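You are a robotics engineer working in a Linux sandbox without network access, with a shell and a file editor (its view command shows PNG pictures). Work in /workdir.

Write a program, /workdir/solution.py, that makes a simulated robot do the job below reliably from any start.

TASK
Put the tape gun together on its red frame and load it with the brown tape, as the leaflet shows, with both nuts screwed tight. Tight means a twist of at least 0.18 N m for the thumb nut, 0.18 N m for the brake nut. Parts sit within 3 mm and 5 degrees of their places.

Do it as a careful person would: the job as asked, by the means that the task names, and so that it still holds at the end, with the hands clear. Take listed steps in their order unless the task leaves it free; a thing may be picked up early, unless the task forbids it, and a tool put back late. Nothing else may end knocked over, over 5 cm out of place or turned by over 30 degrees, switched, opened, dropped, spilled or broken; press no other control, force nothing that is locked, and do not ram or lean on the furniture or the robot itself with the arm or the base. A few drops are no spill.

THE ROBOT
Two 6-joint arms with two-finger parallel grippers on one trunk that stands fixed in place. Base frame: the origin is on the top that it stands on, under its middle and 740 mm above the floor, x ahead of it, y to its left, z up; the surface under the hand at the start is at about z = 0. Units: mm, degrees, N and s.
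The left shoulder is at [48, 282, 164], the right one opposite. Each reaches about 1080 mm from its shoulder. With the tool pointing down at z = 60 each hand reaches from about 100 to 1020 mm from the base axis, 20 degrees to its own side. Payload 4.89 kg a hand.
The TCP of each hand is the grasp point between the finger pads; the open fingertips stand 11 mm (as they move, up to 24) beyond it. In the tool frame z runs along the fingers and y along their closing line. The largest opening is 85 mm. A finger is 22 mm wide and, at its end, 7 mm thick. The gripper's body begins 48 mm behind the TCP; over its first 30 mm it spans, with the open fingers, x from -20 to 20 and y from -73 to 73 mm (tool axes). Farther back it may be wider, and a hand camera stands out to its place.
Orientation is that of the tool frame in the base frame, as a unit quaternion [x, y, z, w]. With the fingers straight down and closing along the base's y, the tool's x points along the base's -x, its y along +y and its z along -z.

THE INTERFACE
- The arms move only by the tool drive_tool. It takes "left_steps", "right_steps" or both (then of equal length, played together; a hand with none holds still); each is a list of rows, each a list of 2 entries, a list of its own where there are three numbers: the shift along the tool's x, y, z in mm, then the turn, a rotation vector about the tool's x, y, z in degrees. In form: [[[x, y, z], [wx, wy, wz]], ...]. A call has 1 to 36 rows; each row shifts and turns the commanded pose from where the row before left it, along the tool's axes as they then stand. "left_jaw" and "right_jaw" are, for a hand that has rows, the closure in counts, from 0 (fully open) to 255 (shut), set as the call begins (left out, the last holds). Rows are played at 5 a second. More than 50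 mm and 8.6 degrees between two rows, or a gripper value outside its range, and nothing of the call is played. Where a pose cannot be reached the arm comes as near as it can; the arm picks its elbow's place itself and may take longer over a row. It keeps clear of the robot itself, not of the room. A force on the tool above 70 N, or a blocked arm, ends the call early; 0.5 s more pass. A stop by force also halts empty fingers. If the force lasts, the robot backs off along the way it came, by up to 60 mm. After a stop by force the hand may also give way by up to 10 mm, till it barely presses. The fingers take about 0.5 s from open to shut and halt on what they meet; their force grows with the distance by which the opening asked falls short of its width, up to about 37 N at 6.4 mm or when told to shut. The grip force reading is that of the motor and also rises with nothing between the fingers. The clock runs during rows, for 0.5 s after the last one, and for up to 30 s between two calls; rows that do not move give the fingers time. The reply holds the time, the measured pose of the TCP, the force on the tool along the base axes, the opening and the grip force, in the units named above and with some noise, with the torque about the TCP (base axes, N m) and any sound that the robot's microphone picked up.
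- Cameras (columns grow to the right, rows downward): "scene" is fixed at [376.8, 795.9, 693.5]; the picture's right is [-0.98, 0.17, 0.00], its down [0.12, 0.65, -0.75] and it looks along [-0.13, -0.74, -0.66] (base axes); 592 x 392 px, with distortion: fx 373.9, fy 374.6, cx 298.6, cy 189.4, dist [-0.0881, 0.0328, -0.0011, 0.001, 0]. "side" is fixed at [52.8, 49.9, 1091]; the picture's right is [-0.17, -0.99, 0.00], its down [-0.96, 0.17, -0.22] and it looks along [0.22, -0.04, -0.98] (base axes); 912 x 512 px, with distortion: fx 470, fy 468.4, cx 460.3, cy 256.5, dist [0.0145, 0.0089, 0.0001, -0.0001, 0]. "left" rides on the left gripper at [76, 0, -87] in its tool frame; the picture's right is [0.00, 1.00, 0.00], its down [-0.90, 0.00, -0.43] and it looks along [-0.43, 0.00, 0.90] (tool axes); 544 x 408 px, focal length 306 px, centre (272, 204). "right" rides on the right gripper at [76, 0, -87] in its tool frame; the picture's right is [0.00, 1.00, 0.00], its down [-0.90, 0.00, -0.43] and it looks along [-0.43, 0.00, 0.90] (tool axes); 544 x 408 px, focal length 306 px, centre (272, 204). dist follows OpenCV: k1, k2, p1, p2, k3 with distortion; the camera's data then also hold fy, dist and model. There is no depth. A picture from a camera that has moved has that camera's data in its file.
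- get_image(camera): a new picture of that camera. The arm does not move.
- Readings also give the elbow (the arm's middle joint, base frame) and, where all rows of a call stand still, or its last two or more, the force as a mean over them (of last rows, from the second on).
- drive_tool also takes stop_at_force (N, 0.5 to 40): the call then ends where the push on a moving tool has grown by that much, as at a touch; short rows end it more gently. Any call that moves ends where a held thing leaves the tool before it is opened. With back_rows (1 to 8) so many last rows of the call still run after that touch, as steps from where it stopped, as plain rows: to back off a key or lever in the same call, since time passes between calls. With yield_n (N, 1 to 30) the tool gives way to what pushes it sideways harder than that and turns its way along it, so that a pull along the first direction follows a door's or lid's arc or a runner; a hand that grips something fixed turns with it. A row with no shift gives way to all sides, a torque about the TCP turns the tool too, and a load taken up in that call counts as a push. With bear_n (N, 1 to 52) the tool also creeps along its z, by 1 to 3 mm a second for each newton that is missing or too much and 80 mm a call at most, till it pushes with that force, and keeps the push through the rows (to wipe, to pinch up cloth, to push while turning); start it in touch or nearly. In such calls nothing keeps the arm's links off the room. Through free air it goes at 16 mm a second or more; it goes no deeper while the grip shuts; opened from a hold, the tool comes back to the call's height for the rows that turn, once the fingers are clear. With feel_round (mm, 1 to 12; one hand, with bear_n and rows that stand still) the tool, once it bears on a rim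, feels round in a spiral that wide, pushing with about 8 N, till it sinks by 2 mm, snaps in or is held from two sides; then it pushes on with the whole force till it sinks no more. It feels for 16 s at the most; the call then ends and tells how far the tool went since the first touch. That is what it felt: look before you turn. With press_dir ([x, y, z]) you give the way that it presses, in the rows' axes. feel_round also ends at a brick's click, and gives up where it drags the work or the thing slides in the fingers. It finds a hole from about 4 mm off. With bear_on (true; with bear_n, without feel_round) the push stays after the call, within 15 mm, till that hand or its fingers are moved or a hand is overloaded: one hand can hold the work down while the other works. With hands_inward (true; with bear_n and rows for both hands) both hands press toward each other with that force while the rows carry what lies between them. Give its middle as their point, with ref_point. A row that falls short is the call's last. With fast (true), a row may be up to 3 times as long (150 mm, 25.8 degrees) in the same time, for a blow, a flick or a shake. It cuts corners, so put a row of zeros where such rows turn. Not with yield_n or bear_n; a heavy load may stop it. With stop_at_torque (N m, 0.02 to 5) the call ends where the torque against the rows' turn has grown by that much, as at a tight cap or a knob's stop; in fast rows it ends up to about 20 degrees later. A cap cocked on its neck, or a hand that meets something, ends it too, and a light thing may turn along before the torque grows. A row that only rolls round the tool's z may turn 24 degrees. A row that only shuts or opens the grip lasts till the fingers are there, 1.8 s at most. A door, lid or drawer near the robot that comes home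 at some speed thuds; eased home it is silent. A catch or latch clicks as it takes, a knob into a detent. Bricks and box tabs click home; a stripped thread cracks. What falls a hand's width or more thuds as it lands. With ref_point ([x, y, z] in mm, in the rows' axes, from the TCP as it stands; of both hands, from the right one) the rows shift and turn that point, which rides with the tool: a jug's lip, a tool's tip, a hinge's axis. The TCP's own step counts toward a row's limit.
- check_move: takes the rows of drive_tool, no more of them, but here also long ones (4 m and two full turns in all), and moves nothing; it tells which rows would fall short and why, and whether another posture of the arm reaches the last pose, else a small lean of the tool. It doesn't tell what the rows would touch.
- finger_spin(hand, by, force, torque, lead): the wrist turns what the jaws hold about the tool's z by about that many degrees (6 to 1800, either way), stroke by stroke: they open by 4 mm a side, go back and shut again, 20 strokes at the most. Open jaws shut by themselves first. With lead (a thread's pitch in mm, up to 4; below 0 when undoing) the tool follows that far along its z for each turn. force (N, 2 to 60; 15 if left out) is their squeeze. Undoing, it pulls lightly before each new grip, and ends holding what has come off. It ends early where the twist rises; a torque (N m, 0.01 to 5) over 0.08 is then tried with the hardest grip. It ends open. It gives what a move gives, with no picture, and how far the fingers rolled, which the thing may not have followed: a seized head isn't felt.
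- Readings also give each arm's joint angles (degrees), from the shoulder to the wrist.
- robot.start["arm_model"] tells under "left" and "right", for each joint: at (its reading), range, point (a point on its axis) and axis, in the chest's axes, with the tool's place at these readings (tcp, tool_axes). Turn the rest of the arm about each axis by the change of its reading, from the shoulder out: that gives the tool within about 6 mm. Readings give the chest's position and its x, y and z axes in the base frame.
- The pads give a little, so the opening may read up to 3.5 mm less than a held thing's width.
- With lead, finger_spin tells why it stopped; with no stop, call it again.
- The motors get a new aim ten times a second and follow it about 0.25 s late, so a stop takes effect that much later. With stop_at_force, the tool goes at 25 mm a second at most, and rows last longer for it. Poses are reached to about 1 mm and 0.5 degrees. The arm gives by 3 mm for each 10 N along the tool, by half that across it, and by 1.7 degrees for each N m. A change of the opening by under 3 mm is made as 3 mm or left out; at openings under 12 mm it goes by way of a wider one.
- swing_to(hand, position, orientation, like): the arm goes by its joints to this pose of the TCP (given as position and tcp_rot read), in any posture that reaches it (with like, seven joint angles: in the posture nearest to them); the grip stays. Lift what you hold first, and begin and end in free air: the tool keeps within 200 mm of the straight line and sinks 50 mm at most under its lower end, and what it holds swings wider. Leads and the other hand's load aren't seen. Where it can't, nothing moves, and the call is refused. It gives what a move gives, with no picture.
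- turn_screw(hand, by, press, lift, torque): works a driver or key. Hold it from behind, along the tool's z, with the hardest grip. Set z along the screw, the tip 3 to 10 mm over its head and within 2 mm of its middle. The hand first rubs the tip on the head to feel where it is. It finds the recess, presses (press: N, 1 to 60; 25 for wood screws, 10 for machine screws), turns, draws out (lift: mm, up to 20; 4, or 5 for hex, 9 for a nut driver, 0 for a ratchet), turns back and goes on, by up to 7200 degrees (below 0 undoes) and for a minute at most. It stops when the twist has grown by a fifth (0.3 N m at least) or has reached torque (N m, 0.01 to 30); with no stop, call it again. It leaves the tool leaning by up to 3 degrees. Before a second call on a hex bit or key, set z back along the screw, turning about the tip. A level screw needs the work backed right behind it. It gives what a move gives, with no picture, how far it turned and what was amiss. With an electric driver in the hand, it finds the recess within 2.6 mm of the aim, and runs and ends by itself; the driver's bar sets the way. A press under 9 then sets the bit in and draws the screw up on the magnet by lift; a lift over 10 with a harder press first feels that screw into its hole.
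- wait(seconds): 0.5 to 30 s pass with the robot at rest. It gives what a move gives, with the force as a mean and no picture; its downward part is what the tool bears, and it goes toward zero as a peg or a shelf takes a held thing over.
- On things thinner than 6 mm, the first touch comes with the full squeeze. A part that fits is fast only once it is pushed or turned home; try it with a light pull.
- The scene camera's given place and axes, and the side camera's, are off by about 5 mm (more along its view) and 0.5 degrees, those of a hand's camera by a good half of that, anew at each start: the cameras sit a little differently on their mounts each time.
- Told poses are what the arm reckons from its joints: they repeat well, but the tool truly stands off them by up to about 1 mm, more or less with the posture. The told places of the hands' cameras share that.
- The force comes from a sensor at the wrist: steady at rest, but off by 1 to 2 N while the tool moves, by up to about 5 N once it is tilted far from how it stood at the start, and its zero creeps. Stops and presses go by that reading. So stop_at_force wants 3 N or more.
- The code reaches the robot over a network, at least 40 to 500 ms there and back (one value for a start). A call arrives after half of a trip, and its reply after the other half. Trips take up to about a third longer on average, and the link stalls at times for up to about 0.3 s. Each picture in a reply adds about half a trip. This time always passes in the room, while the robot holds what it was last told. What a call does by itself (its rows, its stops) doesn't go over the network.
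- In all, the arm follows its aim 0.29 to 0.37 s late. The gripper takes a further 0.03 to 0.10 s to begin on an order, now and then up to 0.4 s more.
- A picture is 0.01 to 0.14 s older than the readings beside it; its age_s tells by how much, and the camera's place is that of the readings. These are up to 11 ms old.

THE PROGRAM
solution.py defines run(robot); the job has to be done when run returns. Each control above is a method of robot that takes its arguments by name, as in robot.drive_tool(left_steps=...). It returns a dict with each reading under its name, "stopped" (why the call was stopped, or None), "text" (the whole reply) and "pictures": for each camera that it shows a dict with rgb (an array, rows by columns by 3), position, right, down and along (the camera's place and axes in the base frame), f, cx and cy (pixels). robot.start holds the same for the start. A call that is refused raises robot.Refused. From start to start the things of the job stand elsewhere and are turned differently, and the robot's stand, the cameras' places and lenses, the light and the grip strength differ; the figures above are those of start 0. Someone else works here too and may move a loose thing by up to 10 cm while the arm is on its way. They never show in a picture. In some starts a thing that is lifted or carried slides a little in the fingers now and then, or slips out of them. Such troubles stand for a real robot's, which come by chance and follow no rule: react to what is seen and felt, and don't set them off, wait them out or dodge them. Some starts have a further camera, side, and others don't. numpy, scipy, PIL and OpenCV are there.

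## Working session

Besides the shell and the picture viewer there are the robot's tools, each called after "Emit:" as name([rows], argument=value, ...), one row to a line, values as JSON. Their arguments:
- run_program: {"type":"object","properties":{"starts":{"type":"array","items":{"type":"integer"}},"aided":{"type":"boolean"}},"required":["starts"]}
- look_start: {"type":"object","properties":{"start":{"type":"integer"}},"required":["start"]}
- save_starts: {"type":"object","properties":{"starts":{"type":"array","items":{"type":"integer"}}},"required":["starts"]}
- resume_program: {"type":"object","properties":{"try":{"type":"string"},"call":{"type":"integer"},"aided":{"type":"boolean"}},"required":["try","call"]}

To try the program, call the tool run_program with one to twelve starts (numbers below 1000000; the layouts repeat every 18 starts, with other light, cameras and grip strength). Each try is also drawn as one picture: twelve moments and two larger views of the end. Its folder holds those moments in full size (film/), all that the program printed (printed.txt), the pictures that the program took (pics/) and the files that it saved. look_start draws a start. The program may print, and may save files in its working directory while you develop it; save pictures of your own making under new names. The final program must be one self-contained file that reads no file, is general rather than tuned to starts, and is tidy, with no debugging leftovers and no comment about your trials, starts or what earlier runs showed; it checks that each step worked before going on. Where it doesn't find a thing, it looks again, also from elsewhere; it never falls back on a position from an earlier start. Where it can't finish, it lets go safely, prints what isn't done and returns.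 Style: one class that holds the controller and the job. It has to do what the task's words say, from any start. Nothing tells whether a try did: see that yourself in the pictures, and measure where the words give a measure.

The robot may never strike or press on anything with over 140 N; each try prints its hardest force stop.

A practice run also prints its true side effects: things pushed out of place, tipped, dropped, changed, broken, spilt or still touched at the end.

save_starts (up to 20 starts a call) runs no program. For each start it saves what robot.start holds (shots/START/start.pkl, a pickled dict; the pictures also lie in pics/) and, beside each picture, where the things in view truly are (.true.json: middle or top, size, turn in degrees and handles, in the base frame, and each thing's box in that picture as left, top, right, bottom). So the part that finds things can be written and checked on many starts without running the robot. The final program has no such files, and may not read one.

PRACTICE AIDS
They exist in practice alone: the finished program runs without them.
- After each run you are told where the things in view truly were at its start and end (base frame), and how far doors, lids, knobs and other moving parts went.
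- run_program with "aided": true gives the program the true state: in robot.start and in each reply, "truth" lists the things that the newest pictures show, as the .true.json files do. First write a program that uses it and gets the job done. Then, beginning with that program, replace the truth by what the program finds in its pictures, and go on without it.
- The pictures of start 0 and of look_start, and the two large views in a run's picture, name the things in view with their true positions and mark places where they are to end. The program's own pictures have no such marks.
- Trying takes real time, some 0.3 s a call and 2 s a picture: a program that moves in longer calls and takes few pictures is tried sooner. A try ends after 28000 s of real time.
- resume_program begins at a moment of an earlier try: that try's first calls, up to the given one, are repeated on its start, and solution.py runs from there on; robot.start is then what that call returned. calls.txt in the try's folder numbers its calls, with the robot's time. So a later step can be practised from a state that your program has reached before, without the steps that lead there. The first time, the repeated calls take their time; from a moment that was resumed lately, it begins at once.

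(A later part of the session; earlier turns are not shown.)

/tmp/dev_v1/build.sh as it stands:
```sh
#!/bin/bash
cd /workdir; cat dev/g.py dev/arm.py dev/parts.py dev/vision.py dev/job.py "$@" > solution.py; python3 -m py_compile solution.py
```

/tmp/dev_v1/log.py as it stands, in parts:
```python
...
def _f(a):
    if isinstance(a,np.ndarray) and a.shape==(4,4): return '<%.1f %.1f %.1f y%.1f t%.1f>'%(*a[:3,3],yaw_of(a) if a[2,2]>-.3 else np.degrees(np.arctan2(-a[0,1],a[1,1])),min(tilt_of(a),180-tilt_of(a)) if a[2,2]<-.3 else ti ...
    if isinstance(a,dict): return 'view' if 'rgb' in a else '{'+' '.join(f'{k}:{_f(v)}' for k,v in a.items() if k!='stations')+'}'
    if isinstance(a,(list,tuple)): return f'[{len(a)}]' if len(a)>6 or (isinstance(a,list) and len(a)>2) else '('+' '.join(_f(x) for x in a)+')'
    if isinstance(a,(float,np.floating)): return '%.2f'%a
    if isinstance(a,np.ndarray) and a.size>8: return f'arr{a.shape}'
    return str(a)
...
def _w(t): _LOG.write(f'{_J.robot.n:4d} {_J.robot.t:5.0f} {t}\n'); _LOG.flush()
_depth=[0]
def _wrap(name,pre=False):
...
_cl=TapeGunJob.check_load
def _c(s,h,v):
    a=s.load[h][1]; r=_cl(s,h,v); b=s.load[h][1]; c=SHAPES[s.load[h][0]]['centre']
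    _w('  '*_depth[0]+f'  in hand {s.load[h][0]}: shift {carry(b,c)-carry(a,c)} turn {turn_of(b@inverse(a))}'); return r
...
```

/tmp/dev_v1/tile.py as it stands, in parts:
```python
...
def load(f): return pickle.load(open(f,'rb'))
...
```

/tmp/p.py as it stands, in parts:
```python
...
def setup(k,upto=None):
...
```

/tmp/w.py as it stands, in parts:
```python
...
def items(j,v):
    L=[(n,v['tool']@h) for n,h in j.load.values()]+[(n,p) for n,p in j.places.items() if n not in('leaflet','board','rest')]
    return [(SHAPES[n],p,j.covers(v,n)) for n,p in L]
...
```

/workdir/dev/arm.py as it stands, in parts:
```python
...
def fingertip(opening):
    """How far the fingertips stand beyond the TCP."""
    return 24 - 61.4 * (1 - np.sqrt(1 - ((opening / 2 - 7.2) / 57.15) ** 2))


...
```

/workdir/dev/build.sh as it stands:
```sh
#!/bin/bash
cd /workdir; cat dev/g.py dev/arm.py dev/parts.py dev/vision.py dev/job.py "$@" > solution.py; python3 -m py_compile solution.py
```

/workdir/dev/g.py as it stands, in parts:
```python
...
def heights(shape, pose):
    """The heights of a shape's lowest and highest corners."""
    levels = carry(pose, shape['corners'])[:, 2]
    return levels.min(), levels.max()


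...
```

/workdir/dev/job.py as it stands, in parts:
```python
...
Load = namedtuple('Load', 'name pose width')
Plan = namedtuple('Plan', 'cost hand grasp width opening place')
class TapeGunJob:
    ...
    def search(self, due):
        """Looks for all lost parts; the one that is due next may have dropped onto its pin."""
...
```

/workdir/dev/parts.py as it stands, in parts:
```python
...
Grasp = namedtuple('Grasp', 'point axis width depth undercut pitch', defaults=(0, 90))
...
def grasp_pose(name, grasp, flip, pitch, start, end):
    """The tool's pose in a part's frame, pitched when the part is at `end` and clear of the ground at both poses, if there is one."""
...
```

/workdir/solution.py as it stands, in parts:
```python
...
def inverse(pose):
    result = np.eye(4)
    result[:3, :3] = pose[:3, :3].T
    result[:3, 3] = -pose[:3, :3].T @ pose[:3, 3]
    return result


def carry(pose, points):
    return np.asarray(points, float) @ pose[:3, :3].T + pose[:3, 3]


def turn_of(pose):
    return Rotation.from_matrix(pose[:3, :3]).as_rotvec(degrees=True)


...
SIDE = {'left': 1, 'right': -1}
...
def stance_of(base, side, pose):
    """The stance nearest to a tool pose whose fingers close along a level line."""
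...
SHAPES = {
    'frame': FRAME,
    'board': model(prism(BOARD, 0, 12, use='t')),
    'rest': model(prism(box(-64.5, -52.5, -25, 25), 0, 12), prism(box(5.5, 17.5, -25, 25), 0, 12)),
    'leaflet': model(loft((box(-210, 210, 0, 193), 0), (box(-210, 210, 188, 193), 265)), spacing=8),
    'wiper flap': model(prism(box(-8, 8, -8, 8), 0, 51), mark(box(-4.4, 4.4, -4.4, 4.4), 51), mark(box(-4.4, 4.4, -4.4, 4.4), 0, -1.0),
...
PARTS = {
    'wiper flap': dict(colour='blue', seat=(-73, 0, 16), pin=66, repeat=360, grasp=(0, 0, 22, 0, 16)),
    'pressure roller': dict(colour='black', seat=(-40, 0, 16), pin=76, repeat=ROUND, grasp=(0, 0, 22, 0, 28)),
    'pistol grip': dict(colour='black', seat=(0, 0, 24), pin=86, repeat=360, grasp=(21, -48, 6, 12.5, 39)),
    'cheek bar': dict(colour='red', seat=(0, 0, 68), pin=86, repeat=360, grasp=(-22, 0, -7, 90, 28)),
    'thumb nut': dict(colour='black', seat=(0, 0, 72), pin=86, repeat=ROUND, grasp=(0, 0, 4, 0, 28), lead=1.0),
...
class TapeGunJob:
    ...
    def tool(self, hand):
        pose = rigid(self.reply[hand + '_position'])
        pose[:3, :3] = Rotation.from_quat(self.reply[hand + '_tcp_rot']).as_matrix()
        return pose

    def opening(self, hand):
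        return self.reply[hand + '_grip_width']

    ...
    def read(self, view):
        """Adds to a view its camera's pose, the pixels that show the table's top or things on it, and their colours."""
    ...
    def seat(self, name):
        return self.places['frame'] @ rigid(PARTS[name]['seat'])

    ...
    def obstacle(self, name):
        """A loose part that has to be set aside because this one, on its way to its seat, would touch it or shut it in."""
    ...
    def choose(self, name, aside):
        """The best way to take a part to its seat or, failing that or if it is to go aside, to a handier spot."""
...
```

```bash
cd /workdir; cat dev/log.py dev/lib.py; for f in /tmp/w.py /tmp/t.py /tmp/lg.sh /tmp/p.py /tmp/p2.py; do echo "## $f"; cat $f; done; ls runs | tail -30
```

```text
# ---- development wrapper
import pickle as _pk, time as _tm
np.set_printoptions(precision=1,suppress=True,linewidth=200)
_OFF={'wiper flap':(1,-21.8),'pistol grip':(-20.5,54),'cheek bar':(23.5,0),'tape gun frame':(9,-43.3),'leaflet':(0,-96.5)}
_LOG=open('log.txt','w')
def _f(a):
    if isinstance(a,np.ndarray) and a.shape==(4,4): return '<%.1f %.1f %.1f y%.1f t%.1f>'%(*a[:3,3],yaw_of(a) if a[2,2]>-.3 else np.degrees(np.arctan2(-a[0,1],a[1,1])),min(tilt_of(a),180-tilt_of(a)) if a[2,2]<-.3 else tilt_of(a))
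    if isinstance(a,dict): return 'view' if 'rgb' in a else '{'+' '.join(f'{k}:{_f(v)}' for k,v in a.items() if k!='stations')+'}'
    if isinstance(a,(list,tuple)): return f'[{len(a)}]' if len(a)>6 or (isinstance(a,list) and len(a)>2) else '('+' '.join(_f(x) for x in a)+')'
    if isinstance(a,(float,np.floating)): return '%.2f'%a
    if isinstance(a,np.ndarray) and a.size>8: return f'arr{a.shape}'
    return str(a)
class _Spy:
    def __init__(s,r): s.r=r; s.start=r.start; s.Refused=r.Refused; s.n=0; s.truth=None; s.t=0
    def __getattr__(s,k):
        def call(**a):
            q=getattr(s.r,k)(**a); s.n+=1; s.t=q.get('time',s.t)
            if k=='get_image': s.truth=q.get('truth')
            extra=[l for l in q['text'].split('\n') if l.startswith(('heard','stopped','fingers rolled')) or 'short' in l]
            if extra:
                h='left' if 'left_steps' in a or a.get('hand')=='left' else 'right'
                _w(f"   ! {k} {h} {q.get(h+'_position')} F{q.get(h+'_force')} w{q.get(h+'_grip_width')} "+' / '.join(extra).replace("; the commanded pose now lies on the row's line, as far along as the tool got","").replace("the force on the tool changed by as much as was asked","touch")[:200])
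            return q
        return call
def _w(t): _LOG.write(f'{_J.robot.n:4d} {_J.robot.t:5.0f} {t}\n'); _LOG.flush()
_depth=[0]
def _wrap(name,pre=False):
    fn=getattr(TapeGunJob,name)
    def g(s,*a,**k):
        head='  '*_depth[0]+name+' '+' '.join(_f(x) for x in a)
        if pre: _w(head+' ...')
        _depth[0]+=1
        try: r=fn(s,*a,**k)
        except Exception as e: _w(head+f' RAISED {e}'); raise
        finally: _depth[0]-=1
        if not pre or r is not None: _w(head+' -> '+_f(r))
        return r
    setattr(TapeGunJob,name,g)
for _n in ('install','approach','pick_up','put_on_pin','put_down','screw_down','recover','search','calibrate','inspect'): _wrap(_n,True)
for _n in ('choose','lower','find','best_fit','sight'): _wrap(_n)
_look=TapeGunJob.look; _cnt=[0]
def _l(s,h):
    v=_look(s,h); _cnt[0]+=1; v['n']=_cnt[0]
    _pk.dump(dict(view={k:v[k] for k in v if k not in('image','edges','colours','free')},places=dict(s.places),load=dict(s.load),mount=dict(s.mount),edges=s.edges,done=list(s.done),truth=s.robot.truth,reply={k:x for k,x in s.reply.items() if k not in('pictures','text','truth')}),open(f'v{_cnt[0]:03d}.pkl','wb'))
    _w('  '*_depth[0]+f'look v{_cnt[0]:03d} {h} {_f(v["tool"])} w{s.opening(h)}'); return v
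TapeGunJob.look=_l
_cl=TapeGunJob.check_load
def _c(s,h,v):
    a=s.load[h][1]; r=_cl(s,h,v); b=s.load[h][1]; c=SHAPES[s.load[h][0]]['centre']
    _w('  '*_depth[0]+f'  in hand {s.load[h][0]}: shift {carry(b,c)-carry(a,c)} turn {turn_of(b@inverse(a))}'); return r
TapeGunJob.check_load=_c
def run(robot):
    global _J
    _J=TapeGunJob(_Spy(robot)); t=_tm.process_time()
    try: _J.run()
    finally: _w('end'); print('done',len(_J.done),'time',_J.robot.t,'cpu',round(_tm.process_time()-t))

_cal=TapeGunJob.calibrate
def _cc(s,h,v):
    _cal(s,h,v); m=inverse(CAMERA_MOUNT)@s.mount[h]; _w(f'mount {h} {m[:3,3]} {turn_of(m)*10} frame {_f(s.places["frame"])}')
TapeGunJob.calibrate=_cc
import sys; sys.path.insert(0,'/workdir/dev')
from data import *
exec(''.join(open('/workdir/dev/'+f).read() for f in ('g.py','arm.py','parts.py','vision.py','job.py')))
TT=load('/workdir/dev/truth.pkl')
OFF={'wiper flap':(1,-21.8),'pistol grip':(-20.5,54),'cheek bar':(23.5,0),'tape gun frame':(9,-43.3),'leaflet':(0,-96.5)}
def tpose(t): 
    if t['name']=='rib rest': return upright(*t['centre'][:2],0,t['yaw']+90)
    return upright(*t['centre'][:2],12 if t['name']=='cheek bar' else 0,t['yaw'])@upright(*OFF.get(t['name'],(0,0)))
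def mkview(d):
    C=np.eye(4); U,_,Vt=np.linalg.svd(np.array([d['right'],d['down'],d['along']]).T); C[:3,:3]=U@Vt; C[:3,3]=d['position']
    return dict(rgb=d['rgb'],image=cv2.GaussianBlur(d['rgb'].astype(np.float32),(0,0),0.6)/50,focal=d['f'],centre=np.array([d['cx'],d['cy']])-.5,camera=C)
def sil(v,shape,pose):
    m=np.zeros(v['rgb'].shape[:2],np.uint8)
    for s in shape['solids']:
        px=project(v,carry(inverse(v['camera'])@pose,s['corners']))
        cv2.fillConvexPoly(m,cv2.convexHull(np.round(px*8).astype(np.int32)),1,shift=3)
    return m
BASE={h:np.array([60.,420.*SIDE[h]]) for h in SIDE}
def qpose(p):
    T=np.eye(4); T[:3,:3]=Rotation.from_quat(p[1]).as_matrix(); T[:3,3]=p[0]; return T
PAL={'red':(255,0,0),'blue':(0,0,255),'brown':(160,90,20),'yellow':(255,255,0),'green':(0,255,0),'white':(255,255,255),'black':(255,0,255)}
def paint(v):
    o=sum(v['colours'][c][...,None]*np.array(PAL[c]) for c in PAL); o=np.clip(o,0,255)
    o=np.where(v['free'][...,None],o,v['rgb']*.8); return o.astype(np.uint8)[::-1,::-1]
def overlay(v,items,size=None,pad=12,gam=.5):
    """items: (shape, world pose, covers); returns a picture with the visible edge points"""
    P=[]
    for sh,pose,cov in items:
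        at=inverse(v['camera'])@pose; P.append(project(v,carry(at,sh['points'][visible_edges(sh,at,v,cov)])))
    im=(255*(v['rgb']/255.)**gam).astype(np.uint8)
    if size and len(P[0]):
        lo,hi=P[0].min(0)-pad,P[0].max(0)+pad; s=size/(hi-lo).max(); lo=(lo+hi)/2-size/s/2
        im=cv2.warpAffine(im,np.array([[s,0,-lo[0]*s],[0,s,-lo[1]*s]]),(size,size),flags=cv2.INTER_CUBIC); P=[(p-lo)*s for p in P]
    elif size: im=cv2.resize(im,(size,size))
    for p,c in zip(P,[(0,255,0),(255,255,0),(0,255,255),(255,0,255)]*5):
        for q in p: cv2.circle(im,tuple(np.round(q*8).astype(int).tolist()),8 if size else 3,c,-1,cv2.LINE_AA,3)
    return im[::-1,::-1].copy()
MC0={'left':CAMERA_MOUNT@rigid([-2.08,1.31,3.68],[.07,-.36,-.1]),'right':CAMERA_MOUNT@rigid([-.28,-.25,-3.51],[-.06,-.1,-.2])}
def calview(d,h,M=MC0):
    v=mkview(d); v['tool']=v['camera']@inverse(CAMERA_MOUNT); v['tool'][:3,3]=d['pose'][h][0]; v['camera']=v['tool']@M[h]; v['hand']=h; return v

class Stub:
    class Refused(Exception): pass
    def __init__(s):
        s.start={'arm_model':{h:{'point':[[*BASE[h],0]]} for h in SIDE}}
        for h in SIDE: s.start.update({h+'_position':[390,286*SIDE[h],450],h+'_tcp_rot':[0,1,0,0],h+'_grip_width':85})
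    def wait(s,**k): return s.r
    def get_image(s,camera): return {'pictures':{camera:s.d}}
def see(job,d,h):
    s=job.robot; s.d=d; s.r={}
    for g in SIDE: s.r.update({g+'_position':d['pose'][g][0],g+'_tcp_rot':d['pose'][g][1],g+'_grip_width':d['width']})
    return job.look(h)
## /tmp/w.py
import sys; sys.path.insert(0,'/workdir/dev')
from lib import *
def restore(run,n):
    d=load(glob.glob(f'/workdir/runs/{run}*/v{int(n):03d}.pkl')[0]); j=TapeGunJob(Stub())
    j.places,j.load,j.mount,j.edges,j.done,j.reply=d['places'],d['load'],d['mount'],d['edges'],d['done'],d['reply']
    j.aim={h:j.tool(h) for h in SIDE}
    v=d['view']; v['image']=cv2.GaussianBlur(v['rgb'].astype(np.float32),(0,0),0.6)/50; v['edges']=edge_maps(v['rgb']); j.truth={t['name']:t for t in d['truth'] or []}
    return j,j.read(v)
def items(j,v):
    L=[(n,v['tool']@h) for n,h in j.load.values()]+[(n,p) for n,p in j.places.items() if n not in('leaflet','board','rest')]
    return [(SHAPES[n],p,j.covers(v,n)) for n,p in L]
if __name__=='__main__':
    mode,cols=sys.argv[1],int(sys.argv[2]); out=[]
    for a in sys.argv[3:]:
        if ':' in a: run,a=a.split(':')
        j,v=restore(run,a)
        im=overlay(v,[]) if mode=='raw' else overlay(v,items(j,v)) if mode=='full' else overlay(v,items(j,v)[:1],400,45)
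        cv2.putText(im,a,(4,16),0,.6,(255,255,0),1); out.append(im)
    tile(out,cols,'/workdir/pics/a.png')
## /tmp/t.py
import sys; sys.path.insert(0,'/tmp')
from w import *
np.set_printoptions(precision=1,suppress=True,linewidth=200)
run,name=sys.argv[1:3]
for n in sys.argv[3:]:
    j,v=restore(run,n); t=j.truth.get(name)
    p=j.places.get(name); 
    if p is None: p=[v['tool']@h for m,h in j.load.values() if m==name]; p=p[0] if p else None
    print(n,'believed',None if p is None else (carry(p,SHAPES[name]['centre']),round(yaw_of(p),1)),'truth',t and {k:t[k] for k in t if k not in('box','name')})
## /tmp/lg.sh
#!/bin/bash
# run from to
cut -c1-${4:-150} /workdir/runs/$1*/log.txt | grep -v "best_fit\| find \|approach.*->\|pick_up.*\.\.\.\|approach.*\.\.\." | sed 's/stopped in row/row/; s/ hand)//; s/drive_tool //' | awk -v a=$2 -v b=$3 '$1>=a && $1<=b'
## /tmp/p.py
import sys,time; sys.path.insert(0,'/workdir/dev')
from lib import *
def setup(k,upto=None):
    j=TapeGunJob(Stub()); T=TT[k]; F=tpose(T['tape gun frame']); c=T['tape gun frame']['centre']
    j.places={'frame':F,'board':F,'leaflet':tpose(T['leaflet'])}
    j.edges=[(0,1,c[0]+300,True),(1,1,c[1]+604,False),(1,-1,-c[1]+580,True)]
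    for n in PARTS: j.note(n,tpose(T[n]))
    for n in PARTS:
        if n==upto or upto is None: break
        j.places[n]=j.seat(n); j.done.append(n)
    return j
if __name__=='__main__':
  for k,n in ((2,'brake disc'),(13,'tape hub'),(17,'brake disc'),(1,'wiper flap'),(5,'thumb nut'),(12,'thumb nut'),(0,'parcel tape')):
    j=setup(k,n); print(k,n,j.places[n][:3,3],j.edges[2])
    for pit in ((0,),(-24,24),(-45,45)):
        P=j.plans(n,j.seat(n),range(0,360,PARTS[n]['repeat']),pit)
        print('  ',pit,len(P),[(round(c),h,len(j.parks(h,[raised(q@g,z) for q in (j.places[n],pl) for z in (0,110)]))) for c,h,g,o,pl in P[:5]])
    for h in SIDE:
        po=np.array([j.places[n]@upright(0,0,0,t)@grasp_pose(n,0,0) for t in range(0,360,45)])
        l,r,b=j.bulk(h,po,50); print('  ',h,j.room(h,l,r,b).round(),capsule_gaps(b,MAST[None]).min((1,2)).round(),j.gaps(b).round())
## /tmp/p2.py
import sys; sys.path.insert(0,'/tmp')
from p import *
for k in range(18):
    j=setup(k); o=f'{k}'
    for n in PARTS:
        for it in range(4):
          try:
            ob=j.obstacle(n); m=ob or n
            p=j.choose(m,bool(ob)); st=stance_of(j.base[p['hand']],SIDE[p['hand']],p['stations'][0]); j.places[m]=p['place']
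            if abs(st[4])>1 or not p['final'] or p['opening']<PARTS[m]['grasp'][4]+20: o+=f" |{m} {p['hand'][0]} p{st[4]:.0f} o{p['opening']-PARTS[m]['grasp'][4]:.0f}"+('' if p['final'] else f" ->{p['place'][:2,3].round()}")
            if p['final']: break
          except RuntimeError as e: o+=f' |{m} NONE'; break
        j.places[n]=j.seat(n); j.done.append(n)
    print(o)
009_start20
009_start21
009_start22
009_start23
009_start24
009_start25
009_start26
010_start27
010_start28
010_start29
010_start30
010_start31
010_start32
010_start33
010_start34
010_start35
011_start18
012_start0
012_start18
012_start19
012_start20
013_start39
013_start40
013_start41
013_start42
013_start43
013_start44
013_start45
013_start46
014_start44
```

```bash
cd /workdir; cp solution.py /tmp/solution_v1_logged.py
python3 - <<'E'
import re
s=open('dev/log.py').read()
s=s.replace("""    if isinstance(a,(list,tuple)): return""","""    if isinstance(a,Plan): return f'Plan({a.cost:.0f} {a.hand} w{a.width} o{a.opening} at{_f(a.place@a.grasp)})'
    if isinstance(a,(list,tuple)): return""")
s=s.replace("""for _n in ('install','approach','pick_up','put_on_pin','put_down','screw_down','recover','search','calibrate','inspect'): _wrap(_n,True)
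for _n in ('choose','lower','find','best_fit','sight'): _wrap(_n)""","""for _n in ('install','approach','pick_up','put_on_pin','put_down','screw_down','press','search','study','calibrate','inspect'): _wrap(_n,True)
for _n in ('choose','lower','find','best_fit','sight','obstacle'): _wrap(_n)""")
s=s.replace("load=dict(s.load)","load={h:tuple(l) for h,l in s.load.items()}")
s=s.replace("""def _c(s,h,v):
    a=s.load[h][1]; r=_cl(s,h,v); b=s.load[h][1]; c=SHAPES[s.load[h][0]]['centre']
    _w('  '*_depth[0]+f'  in hand {s.load[h][0]}: shift {carry(b,c)-carry(a,c)} turn {turn_of(b@inverse(a))}'); return r
""","""def _c(s,h,v,w):
    a=s.load[h][1]; e=''
    try: return _cl(s,h,v,w)
    except RuntimeError as x: e=str(x); raise
    finally:
        b=s.load[h][1]; c=SHAPES[s.load[h][0]]['centre']
        _w('  '*_depth[0]+f'  in hand {s.load[h][0]}: shift {carry(b,c)-carry(a,c)} turn {turn_of(b@inverse(a))} {e}')
""")
open('dev/log.py','w').write(s)
s=open('/tmp/w.py').read()
s=s.replace("j.aim={h:j.tool(h) for h in SIDE}","j.load={h:Load(*(tuple(l)+(j.opening(h),))[:3]) for h,l in j.load.items()}; j.aim={h:j.tool(h) for h in SIDE}")
s=s.replace("for n,h in j.load.values()","for n,h,_ in j.load.values()")
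open('/tmp/w.py','w').write(s)
s=open('/tmp/t.py').read()
s=s.replace("for m,h in j.load","for m,h,_ in j.load")
open('/tmp/t.py','w').write(s)
s=open('/tmp/p.py').read()
open('/tmp/p.py','w').write(s[:s.index("if __name__")])
E
cat > /tmp/p2.py <<'E'
import sys; sys.path.insert(0,'/tmp')
from p import *
np.set_printoptions(precision=1,suppress=True,linewidth=200)
def play(j,n,verbose=False):
    o=''
    for it in range(6):
        t=time.time(); ob=j.obstacle(n); m=ob or n
        p=j.choose(m,bool(ob)); t=time.time()-t
        if not p: return o+f' |{m} NONE'
        st=stance_of(j.base[p.hand],SIDE[p.hand],j.places[m]@p.grasp); st2=stance_of(j.base[p.hand],SIDE[p.hand],p.place@p.grasp); j.places[m]=p.place
        final=norm((p.place-j.seat(m))[:2,3])<5
        if verbose or abs(st[4])>1 or not final or p.opening<p.width+20 and p.opening<85 or p.cost>28 or t>3: o+=f" |{m} {p.hand[0]} c{p.cost:.0f} p{st[4]:.0f}/{st[5]:.0f}>{st2[4]:.0f}/{st2[5]:.0f} w{p.width} o{p.opening-p.width:.0f}"+('' if final else f" ->{p.place[:2,3].round()}")+(f' {t:.0f}s' if t>2 else '')
        if final: return o
    return o+' ENDLESS'
if __name__=='__main__':
  for k in range(18):
    j=setup(k); o=f'{k}'
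    for n in PARTS:
        o+=play(j,n)
        j.places[n]=j.seat(n); j.done.append(n)
    print(o,flush=True)
E
time python3 /tmp/p2.py
```

```text
0 |cheek bar r c34 p0/-0>0/-0 w28 o22
1 |wiper flap r c40 p30/-0>30/-0 w16 o22 ->[149. -19.] |wiper flap r c37 p-0/-0>0/-0 w16 o22 |cheek bar r c29 p0/-0>0/-0 w28 o22 |brake disc l c29 p0/-0>0/-0 w32 o22
2 |brake disc l c0 p0/-0>-0/0 w32 o22 ->[280. 120.] |cheek bar l c32 p0/-0>0/-0 w28 o22 |thumb nut l c31 p0/-0>0/-0 w28 o22
3 |cheek bar r c29 p0/-0>0/-0 w28 o22 |brake disc l c32 p0/-0>0/-0 w32 o22
4 |cheek bar l c29 p0/-0>0/-0 w28 o22 |brake nut l c37 p0/-0>0/-0 w36 o22
5 |tape hub l c6 p0/-0>0/0 w27 o22 ->[160. -40.] |cheek bar r c29 p0/-0>0/-0 w28 o22 |thumb nut r c44 p-24/-0>-24/-0 w28 o22
6 |wiper flap r c28 p0/-0>0/-0 w16 o22 |cheek bar r c28 p0/-0>0/-0 w28 o22 |tape hub l c56 p-12/-0>-12/-0 w55.6 o22 |brake disc l c38 p0/-0>0/-0 w32 o22 |brake nut l c45 p-24/-0>-24/-0 w36 o22
7 |cheek bar r c30 p0/-0>0/-0 w28 o22
8 |pressure roller r c33 p-12/-0>-12/-0 w28 o22 |cheek bar l c29 p0/-0>0/-0 w28 o22
9 |wiper flap r c29 p0/-0>0/-0 w16 o22 |cheek bar r c29 p0/-0>0/-0 w28 o22
10 |cheek bar l c30 p0/-0>0/-0 w28 o22 |brake nut l c35 p0/-0>0/-0 w36 o22
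11 |wiper flap r c28 p0/-0>0/-0 w16 o22 |pressure roller r c20 p-12/-0>-12/-0 w28 o22 |cheek bar l c29 p0/-0>0/-0 w28 o22
12 |thumb nut l c0 p0/-0>0/0 w28 o22 ->[200. -40.] |cheek bar r c29 p0/-0>0/-0 w28 o22 |brake nut l c32 p0/-0>0/-0 w36 o22
13 |wiper flap l c33 p0/-0>0/-0 w16 o22 |tape hub l c5 p0/-0>0/0 w27 o22 ->[160. 120.]
14 |wiper flap r c30 p0/-0>0/-0 w16 o22 |cheek bar r c30 p0/-0>0/-0 w28 o22 |brake disc l c42 p0/-0>0/-0 w32 o22
15 |wiper flap r c58 p12/-0>12/-0 w16 o22 |cheek bar l c30 p0/-0>0/-0 w28 o22
16 |cheek bar l c29 p0/-0>0/-0 w28 o22
17 |brake disc r c0 p0/-0>0/-0 w32 o22 ->[ 200. -120.] |cheek bar r c30 p0/-0>0/-0 w28 o22
real	0m47.015s
user	0m47.078s
sys	0m0.044s
```

```bash
cd /workdir; cat > /tmp/a.py <<'E'
import sys; sys.path.insert(0,'/tmp')
from p import *
np.set_printoptions(precision=2,suppress=True,linewidth=200)
I=np.eye(4)
for n,P in PARTS.items():
    for g in P.grasps:
        for f in (1,-1):
            p=grasp_pose(n,g,f,0,I,I)
            if p is None: print(n,g.width,f,None); continue
            print(n,g.width,f,'tcp',p[:3,3],'x',p[:3,0],'det',round(np.linalg.det(p),2),'tip',carry(p,(0,0,fingertip(g.width))))
    x,o=P.press; top=heights(SHAPES[n],I)[1]
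    p=grasp_pose(n,Grasp((x,0,top),Y,o,0),1,0,I,I); print('   press',None if p is None else carry(p,(0,0,fingertip(o))))
E
python3 /tmp/a.py; grep -h "finger_spin" runs/013_start39/log.txt | head -5
```

```text
wiper flap 16 1 tcp [ 0.    0.   45.99] x [0. 1. 0.] det 1.0 tip [ 0.  0. 22.]
wiper flap 16 -1 tcp [ 0.    0.   45.99] x [ 0. -1.  0.] det 1.0 tip [ 0.  0. 22.]
wiper flap 51 1 None
wiper flap 51 -1 None
   press [ 0.  0. 51.]
pressure roller 28 1 tcp [ 0.    0.   45.56] x [0. 1. 0.] det 1.0 tip [ 0.  0. 22.]
pressure roller 28 -1 tcp [ 0.    0.   45.56] x [ 0. -1.  0.] det 1.0 tip [ 0.  0. 22.]
pressure roller 51 1 None
pressure roller 51 -1 None
   press [ 0.  0. 51.]
pistol grip 39 1 tcp [ 21.   -48.    28.56] x [-0.22  0.98  0.  ] det 1.0 tip [ 21. -48.   6.]
pistol grip 39 -1 tcp [ 21.   -48.    28.56] x [ 0.22 -0.98  0.  ] det 1.0 tip [ 21. -48.   6.]
pistol grip 30 1 None
pistol grip 30 -1 None
   press [12.  0. 44.]
cheek bar 28 1 tcp [-22.     0.    16.56] x [-1.  0.  0.] det 1.0 tip [-22.   0.  -7.]
cheek bar 28 -1 tcp [-22.     0.    16.56] x [1. 0. 0.] det 1.0 tip [-22.   0.  -7.]
cheek bar 28 1 tcp [-22.     0.    24.46] x [-1.  0.  0.] det 1.0 tip [-22.    0.    0.9]
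cheek bar 28 -1 tcp [-22.     0.    24.46] x [1. 0. 0.] det 1.0 tip [-22.    0.    0.9]
   press [-8.  0.  4.]
thumb nut 28 1 tcp [ 0.    0.   27.56] x [0. 1. 0.] det 1.0 tip [0. 0. 4.]
thumb nut 28 -1 tcp [ 0.    0.   27.56] x [ 0. -1.  0.] det 1.0 tip [0. 0. 4.]
thumb nut 16 1 None
thumb nut 16 -1 None
   press [ 0.  0. 16.]
tape hub 27 1 tcp [ 0.    0.   49.63] x [-0.71  0.71  0.  ] det 1.0 tip [ 0.  0. 26.]
tape hub 27 -1 tcp [ 0.    0.   49.63] x [ 0.71 -0.71  0.  ] det 1.0 tip [ 0.  0. 26.]
tape hub 55.6 1 tcp [18.7  18.7  43.87] x [0.71 0.71 0.  ] det 1.0 tip [18.7 18.7 24. ]
tape hub 55.6 -1 tcp [18.7  18.7  43.87] x [-0.71 -0.71  0.  ] det 1.0 tip [18.7 18.7 24. ]
   press [ 0.  0. 52.]
parcel tape 11.5 1 tcp [43.4   0.   54.98] x [0. 1. 0.] det 1.0 tip [43.4  0.  31. ]
parcel tape 11.5 -1 tcp [43.4   0.   54.98] x [ 0. -1.  0.] det 1.0 tip [43.4  0.  31. ]
parcel tape 48 1 None
parcel tape 48 -1 None
   press [ 0.  0. 48.]
brake disc 32 1 tcp [ 0.    0.   24.77] x [0. 1. 0.] det 1.0 tip [0.  0.  1.5]
brake disc 32 -1 tcp [ 0.    0.   24.77] x [ 0. -1.  0.] det 1.0 tip [0.  0.  1.5]
brake disc 10 1 None
brake disc 10 -1 None
   press [ 0.  0. 10.]
brake nut 36 1 tcp [ 0.    0.   26.89] x [0. 1. 0.] det 1.0 tip [0. 0. 4.]
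brake nut 36 -1 tcp [ 0.    0.   26.89] x [ 0. -1.  0.] det 1.0 tip [0. 0. 4.]
brake nut 16 1 None
brake nut 16 -1 None
   press [ 0.  0. 16.]
 218   476    ! finger_spin left [388.3, -57.4, 106.4] F[-0.6, 0.1, 0.0] w41.5 fingers rolled: 1050.0
 219   538    ! finger_spin left [387.3, -57.4, 103.7] F[-0.5, 0.1, 0.0] w41.5 fingers rolled: 900.0
 220   572    ! finger_spin left [387.9, -57.2, 102.7] F[-1.0, -0.3, -0.5] w41.5 fingers rolled: 253.0 / stopped: the twist at the wrist rose to the torque asked for
 327   857    ! finger_spin right [457.6, -94.1, 110.9] F[0.7, 1.4, -0.1] w54.1 fingers rolled: 1060.0
 328   920    ! finger_spin right [458.8, -94.3, 107.3] F[0.6, 1.1, -0.7] w54.1 fingers rolled: 900.0
```

```bash
cd /workdir; dev/build.sh dev/log.py && echo ok
```

```text
ok
```

Emit:
run_program(starts=[0,42,43,44], aided=true)

```text
start 0: the program ran to its end; ended at 1210 s after 476 calls; force stops 0; side effects: none; picture: runs/015_start0/film.png
truly, at the start (base frame, mm): wiper flap middle [187.0, 236.0, 26.0], turned -56.0 degrees; pressure roller middle [285.0, 187.0, 26.0], turned 101.0 degrees; pistol grip middle [438.0, 417.0, 22.0], turned -104.0 degrees; cheek bar middle [416.0, 241.0, 14.0], turned -71.0 degrees; tape hub middle [207.0, 96.0, 26.0], turned -15.0 degrees; parcel tape middle [340.0, -230.0, 24.0], turned 1.0 degrees; brake disc middle [228.0, -349.0, 5.0], turned -93.0 degrees; thumb nut middle [225.0, -199.0, 8.0], turned -59.0 degrees; brake nut middle [323.0, -376.0, 8.0], turned 48.0 degrees; leaflet middle [578.0, 8.0, 133.0], turned -89.0 degrees; rib rest middle [416.0, 241.0, 6.0], turned 19.0 degrees; tape gun frame middle [381.0, 2.0, 52.0], turned -90.0 degrees
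truly, at the end (base frame, mm): wiper flap middle [358.0, 65.0, 42.0], turned -89.0 degrees; pressure roller middle [338.0, 31.0, 42.0], turned 123.0 degrees; pistol grip middle [284.0, -28.0, 46.0], turned -90.0 degrees; cheek bar middle [338.0, 15.0, 70.0], turned -89.0 degrees; tape hub middle [408.0, -43.0, 42.0], turned 1.0 degrees; parcel tape middle [407.0, -43.0, 43.0], turned 2.0 degrees; brake disc middle [407.0, -43.0, 73.0], turned -30.0 degrees; thumb nut middle [338.0, -9.0, 80.0], turned -138.0 degrees; brake nut middle [408.0, -43.0, 86.0], turned 9.0 degrees
Fitting the wiper flap: a part slipped out of the fingers.
Fitting the thumb nut: there is no clear way.
Fitting the thumb nut: there is no clear way.
Fitting the brake nut: a part slipped out of the fingers.
done 9 time 1209.8 cpu 54

start 42: the program ran to its end; ended at 2519 s after 1396 calls; force stops 0; side effects: none; picture: runs/015_start42/film.png
truly, at the start (base frame, mm): wiper flap middle [175.0, 126.0, 26.0], turned -173.0 degrees; pressure roller middle [183.0, 40.0, 26.0], turned -18.0 degrees; pistol grip middle [82.0, 230.0, 22.0], turned 161.0 degrees; cheek bar middle [310.0, 139.0, 14.0], turned -99.0 degrees; tape hub middle [55.0, -292.0, 26.0], turned -53.0 degrees; parcel tape middle [397.0, -359.0, 24.0], turned 17.0 degrees; brake disc middle [334.0, -240.0, 5.0], turned -95.0 degrees; thumb nut middle [189.0, -249.0, 8.0], turned 6.0 degrees; leaflet middle [478.0, -31.0, 133.0], turned -89.0 degrees; tape gun frame middle [281.0, -98.0, 52.0], turned -90.0 degrees; rib rest middle [310.0, 139.0, 6.0], turned -9.0 degrees
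truly, at the end (base frame, mm): wiper flap middle [258.0, -33.0, 42.0], turned -89.0 degrees; pressure roller middle [237.0, -68.0, 42.0], turned -39.0 degrees; pistol grip middle [184.0, -128.0, 46.0], turned -89.0 degrees; cheek bar middle [238.0, -83.0, 70.0], turned -89.0 degrees; tape hub middle [308.0, -141.0, 42.0], turned -84.0 degrees; parcel tape middle [308.0, -141.0, 43.0], turned 42.0 degrees; brake disc middle [308.0, -141.0, 73.0], turned -88.0 degrees; thumb nut middle [238.0, -107.0, 80.0], turned -3.0 degrees; leaflet middle [478.0, -31.0, 133.0], turned -89.0 degrees; tape gun frame middle [281.0, -97.0, 52.0], turned -89.0 degrees
Fitting the cheek bar: a part slipped out of the fingers.
Fitting the tape hub: the tape hub has slid too far in the fingers.
Fitting the brake disc: a part slipped out of the fingers.
Fitting the brake nut: a part slipped out of the fingers.
Fitting the brake nut: the brake nut is nowhere to be seen.
Fitting the brake nut: the brake nut is nowhere to be seen.
Fitting the brake nut: the brake nut is nowhere to be seen.
Fitting the brake nut: the brake nut is nowhere to be seen.
Fitting the brake nut: the brake nut is nowhere to be seen.
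Fitting the brake nut: the brake nut is nowhere to be seen.
Fitting the brake nut: the brake nut is nowhere to be seen.
Fitting the brake nut: the brake nut is nowhere to be seen.
Fitting the brake nut: the brake nut is nowhere to be seen.
Fitting the brake nut: the brake nut is nowhere to be seen.
Fitting the brake nut: the brake nut is nowhere to be seen.
Fitting the brake nut: the brake nut is nowhere to be seen.
Fitting the brake nut: the brake nut is nowhere to be seen.
Fitting the brake nut: the brake nut is nowhere to be seen.
Fitting the brake nut: the brake nut is nowhere to be seen.
Stopped: the brake nut could not be fitted. Not fitted: brake nut.
done 8 time 2519.1 cpu 99

start 43: the program ran to its end; ended at 775 s after 415 calls; force stops 0; side effects: none; picture: runs/015_start43/film.png
truly, at the start (base frame, mm): wiper flap middle [211.0, 69.0, 26.0], turned -138.0 degrees; pressure roller middle [316.0, 470.0, 26.0], turned 79.0 degrees; pistol grip middle [255.0, 302.0, 22.0], turned 30.0 degrees; cheek bar middle [415.0, 263.0, 14.0], turned -69.0 degrees; tape hub middle [159.0, -154.0, 26.0], turned 144.0 degrees; parcel tape middle [419.0, -218.0, 24.0], turned 65.0 degrees; brake disc middle [249.0, -353.0, 5.0], turned 137.0 degrees; thumb nut middle [343.0, 173.0, 8.0], turned -44.0 degrees; brake nut middle [260.0, -64.0, 8.0], turned 176.0 degrees; leaflet middle [634.0, 78.0, 133.0], turned -91.0 degrees; rib rest middle [415.0, 263.0, 6.0], turned 21.0 degrees; tape gun frame middle [431.0, 2.0, 52.0], turned -90.0 degrees
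truly, at the end (base frame, mm): wiper flap middle [239.0, 79.0, 8.0], turned -119.0 degrees; pressure roller middle [316.0, 470.0, 26.0], turned 79.0 degrees; pistol grip middle [255.0, 302.0, 22.0], turned 30.0 degrees; cheek bar middle [415.0, 263.0, 14.0], turned -69.0 degrees; tape hub middle [159.0, -154.0, 26.0], turned 144.0 degrees; parcel tape middle [419.0, -218.0, 24.0], turned 65.0 degrees; brake disc middle [249.0, -353.0, 5.0], turned 137.0 degrees; thumb nut middle [343.0, 173.0, 8.0], turned -44.0 degrees; brake nut middle [260.0, -64.0, 8.0], turned 176.0 degrees; rib rest middle [415.0, 263.0, 6.0], turned 21.0 degrees
Fitting the wiper flap: a part slipped out of the fingers.
Fitting the wiper flap: the wiper flap has slid too far in the fingers.
Stopped: the wiper flap could not be fitted. Not fitted: wiper flap, pressure roller, pistol grip, cheek bar, thumb nut, tape hub, parcel tape, brake disc, brake nut.
done 0 time 775.3 cpu 47

start 44: the program ran to its end; ended at 507 s after 230 calls; force stops 0; side effects: gun grip is still touched; picture: runs/015_start44/film.png
truly, at the start (base frame, mm): wiper flap middle [326.0, 127.0, 26.0], turned -175.0 degrees; pressure roller middle [86.0, 27.0, 26.0], turned -78.0 degrees; pistol grip middle [395.0, 328.0, 22.0], turned 37.0 degrees; cheek bar middle [460.0, 131.0, 14.0], turned -66.0 degrees; tape hub middle [234.0, -272.0, 26.0], turned 24.0 degrees; parcel tape middle [460.0, -459.0, 24.0], turned -66.0 degrees; brake disc middle [191.0, -62.0, 5.0], turned -73.0 degrees; thumb nut middle [319.0, 48.0, 8.0], turned -173.0 degrees; brake nut middle [331.0, -307.0, 8.0], turned 124.0 degrees; leaflet middle [630.0, -63.0, 133.0], turned -90.0 degrees; tape gun frame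 middle [431.0, -98.0, 52.0], turned -90.0 degrees; rib rest middle [460.0, 131.0, 6.0], turned 24.0 degrees
truly, at the end (base frame, mm): wiper flap middle [411.0, -33.0, 42.0], turned -90.0 degrees; pressure roller middle [389.0, -67.0, 42.0], turned 102.0 degrees; pistol grip middle [326.0, -129.0, 165.0], turned -88.0 degrees; cheek bar middle [460.0, 131.0, 14.0], turned -66.0 degrees; tape hub middle [234.0, -272.0, 26.0], turned 24.0 degrees; parcel tape middle [460.0, -459.0, 24.0], turned -66.0 degrees; brake disc middle [191.0, -62.0, 5.0], turned -73.0 degrees; thumb nut middle [319.0, 48.0, 8.0], turned -173.0 degrees; brake nut middle [331.0, -307.0, 8.0], turned 124.0 degrees; tape gun frame middle [432.0, -98.0, 52.0], turned -90.0 degrees; leaflet middle [630.0, -63.0, 133.0], turned -90.0 degrees; rib rest middle [460.0, 131.0, 6.0], turned 24.0 degrees
Fitting the pressure roller: a part slipped out of the fingers.
Fitting the pistol grip: the pistol grip has slid too far in the fingers.
Fitting the pistol grip: there is no room to put the pistol grip down.
Fitting the pistol grip: there is no room to put the pistol grip down.
Fitting the pistol grip: there is no room to put the pistol grip down.
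Fitting the pistol grip: there is no room to put the pistol grip down.
Fitting the pistol grip: there is no room to put the pistol grip down.
Fitting the pistol grip: there is no room to put the pistol grip down.
Fitting the pistol grip: there is no room to put the pistol grip down.
Fitting the pistol grip: there is no room to put the pistol grip down.
Fitting the pistol grip: there is no room to put the pistol grip down.
Fitting the pistol grip: there is no room to put the pistol grip down.
Fitting the pistol grip: there is no room to put the pistol grip down.
Fitting the pistol grip: there is no room to put the pistol grip down.
Fitting the pistol grip: there is no room to put the pistol grip down.
Fitting the pistol grip: there is no room to put the pistol grip down.
Fitting the pistol grip: there is no room to put the pistol grip down.
Stopped: the pistol grip could not be fitted. Not fitted: pistol grip, cheek bar, thumb nut, tape hub, parcel tape, brake disc, brake nut.
done 2 time 507.2 cpu 31
```

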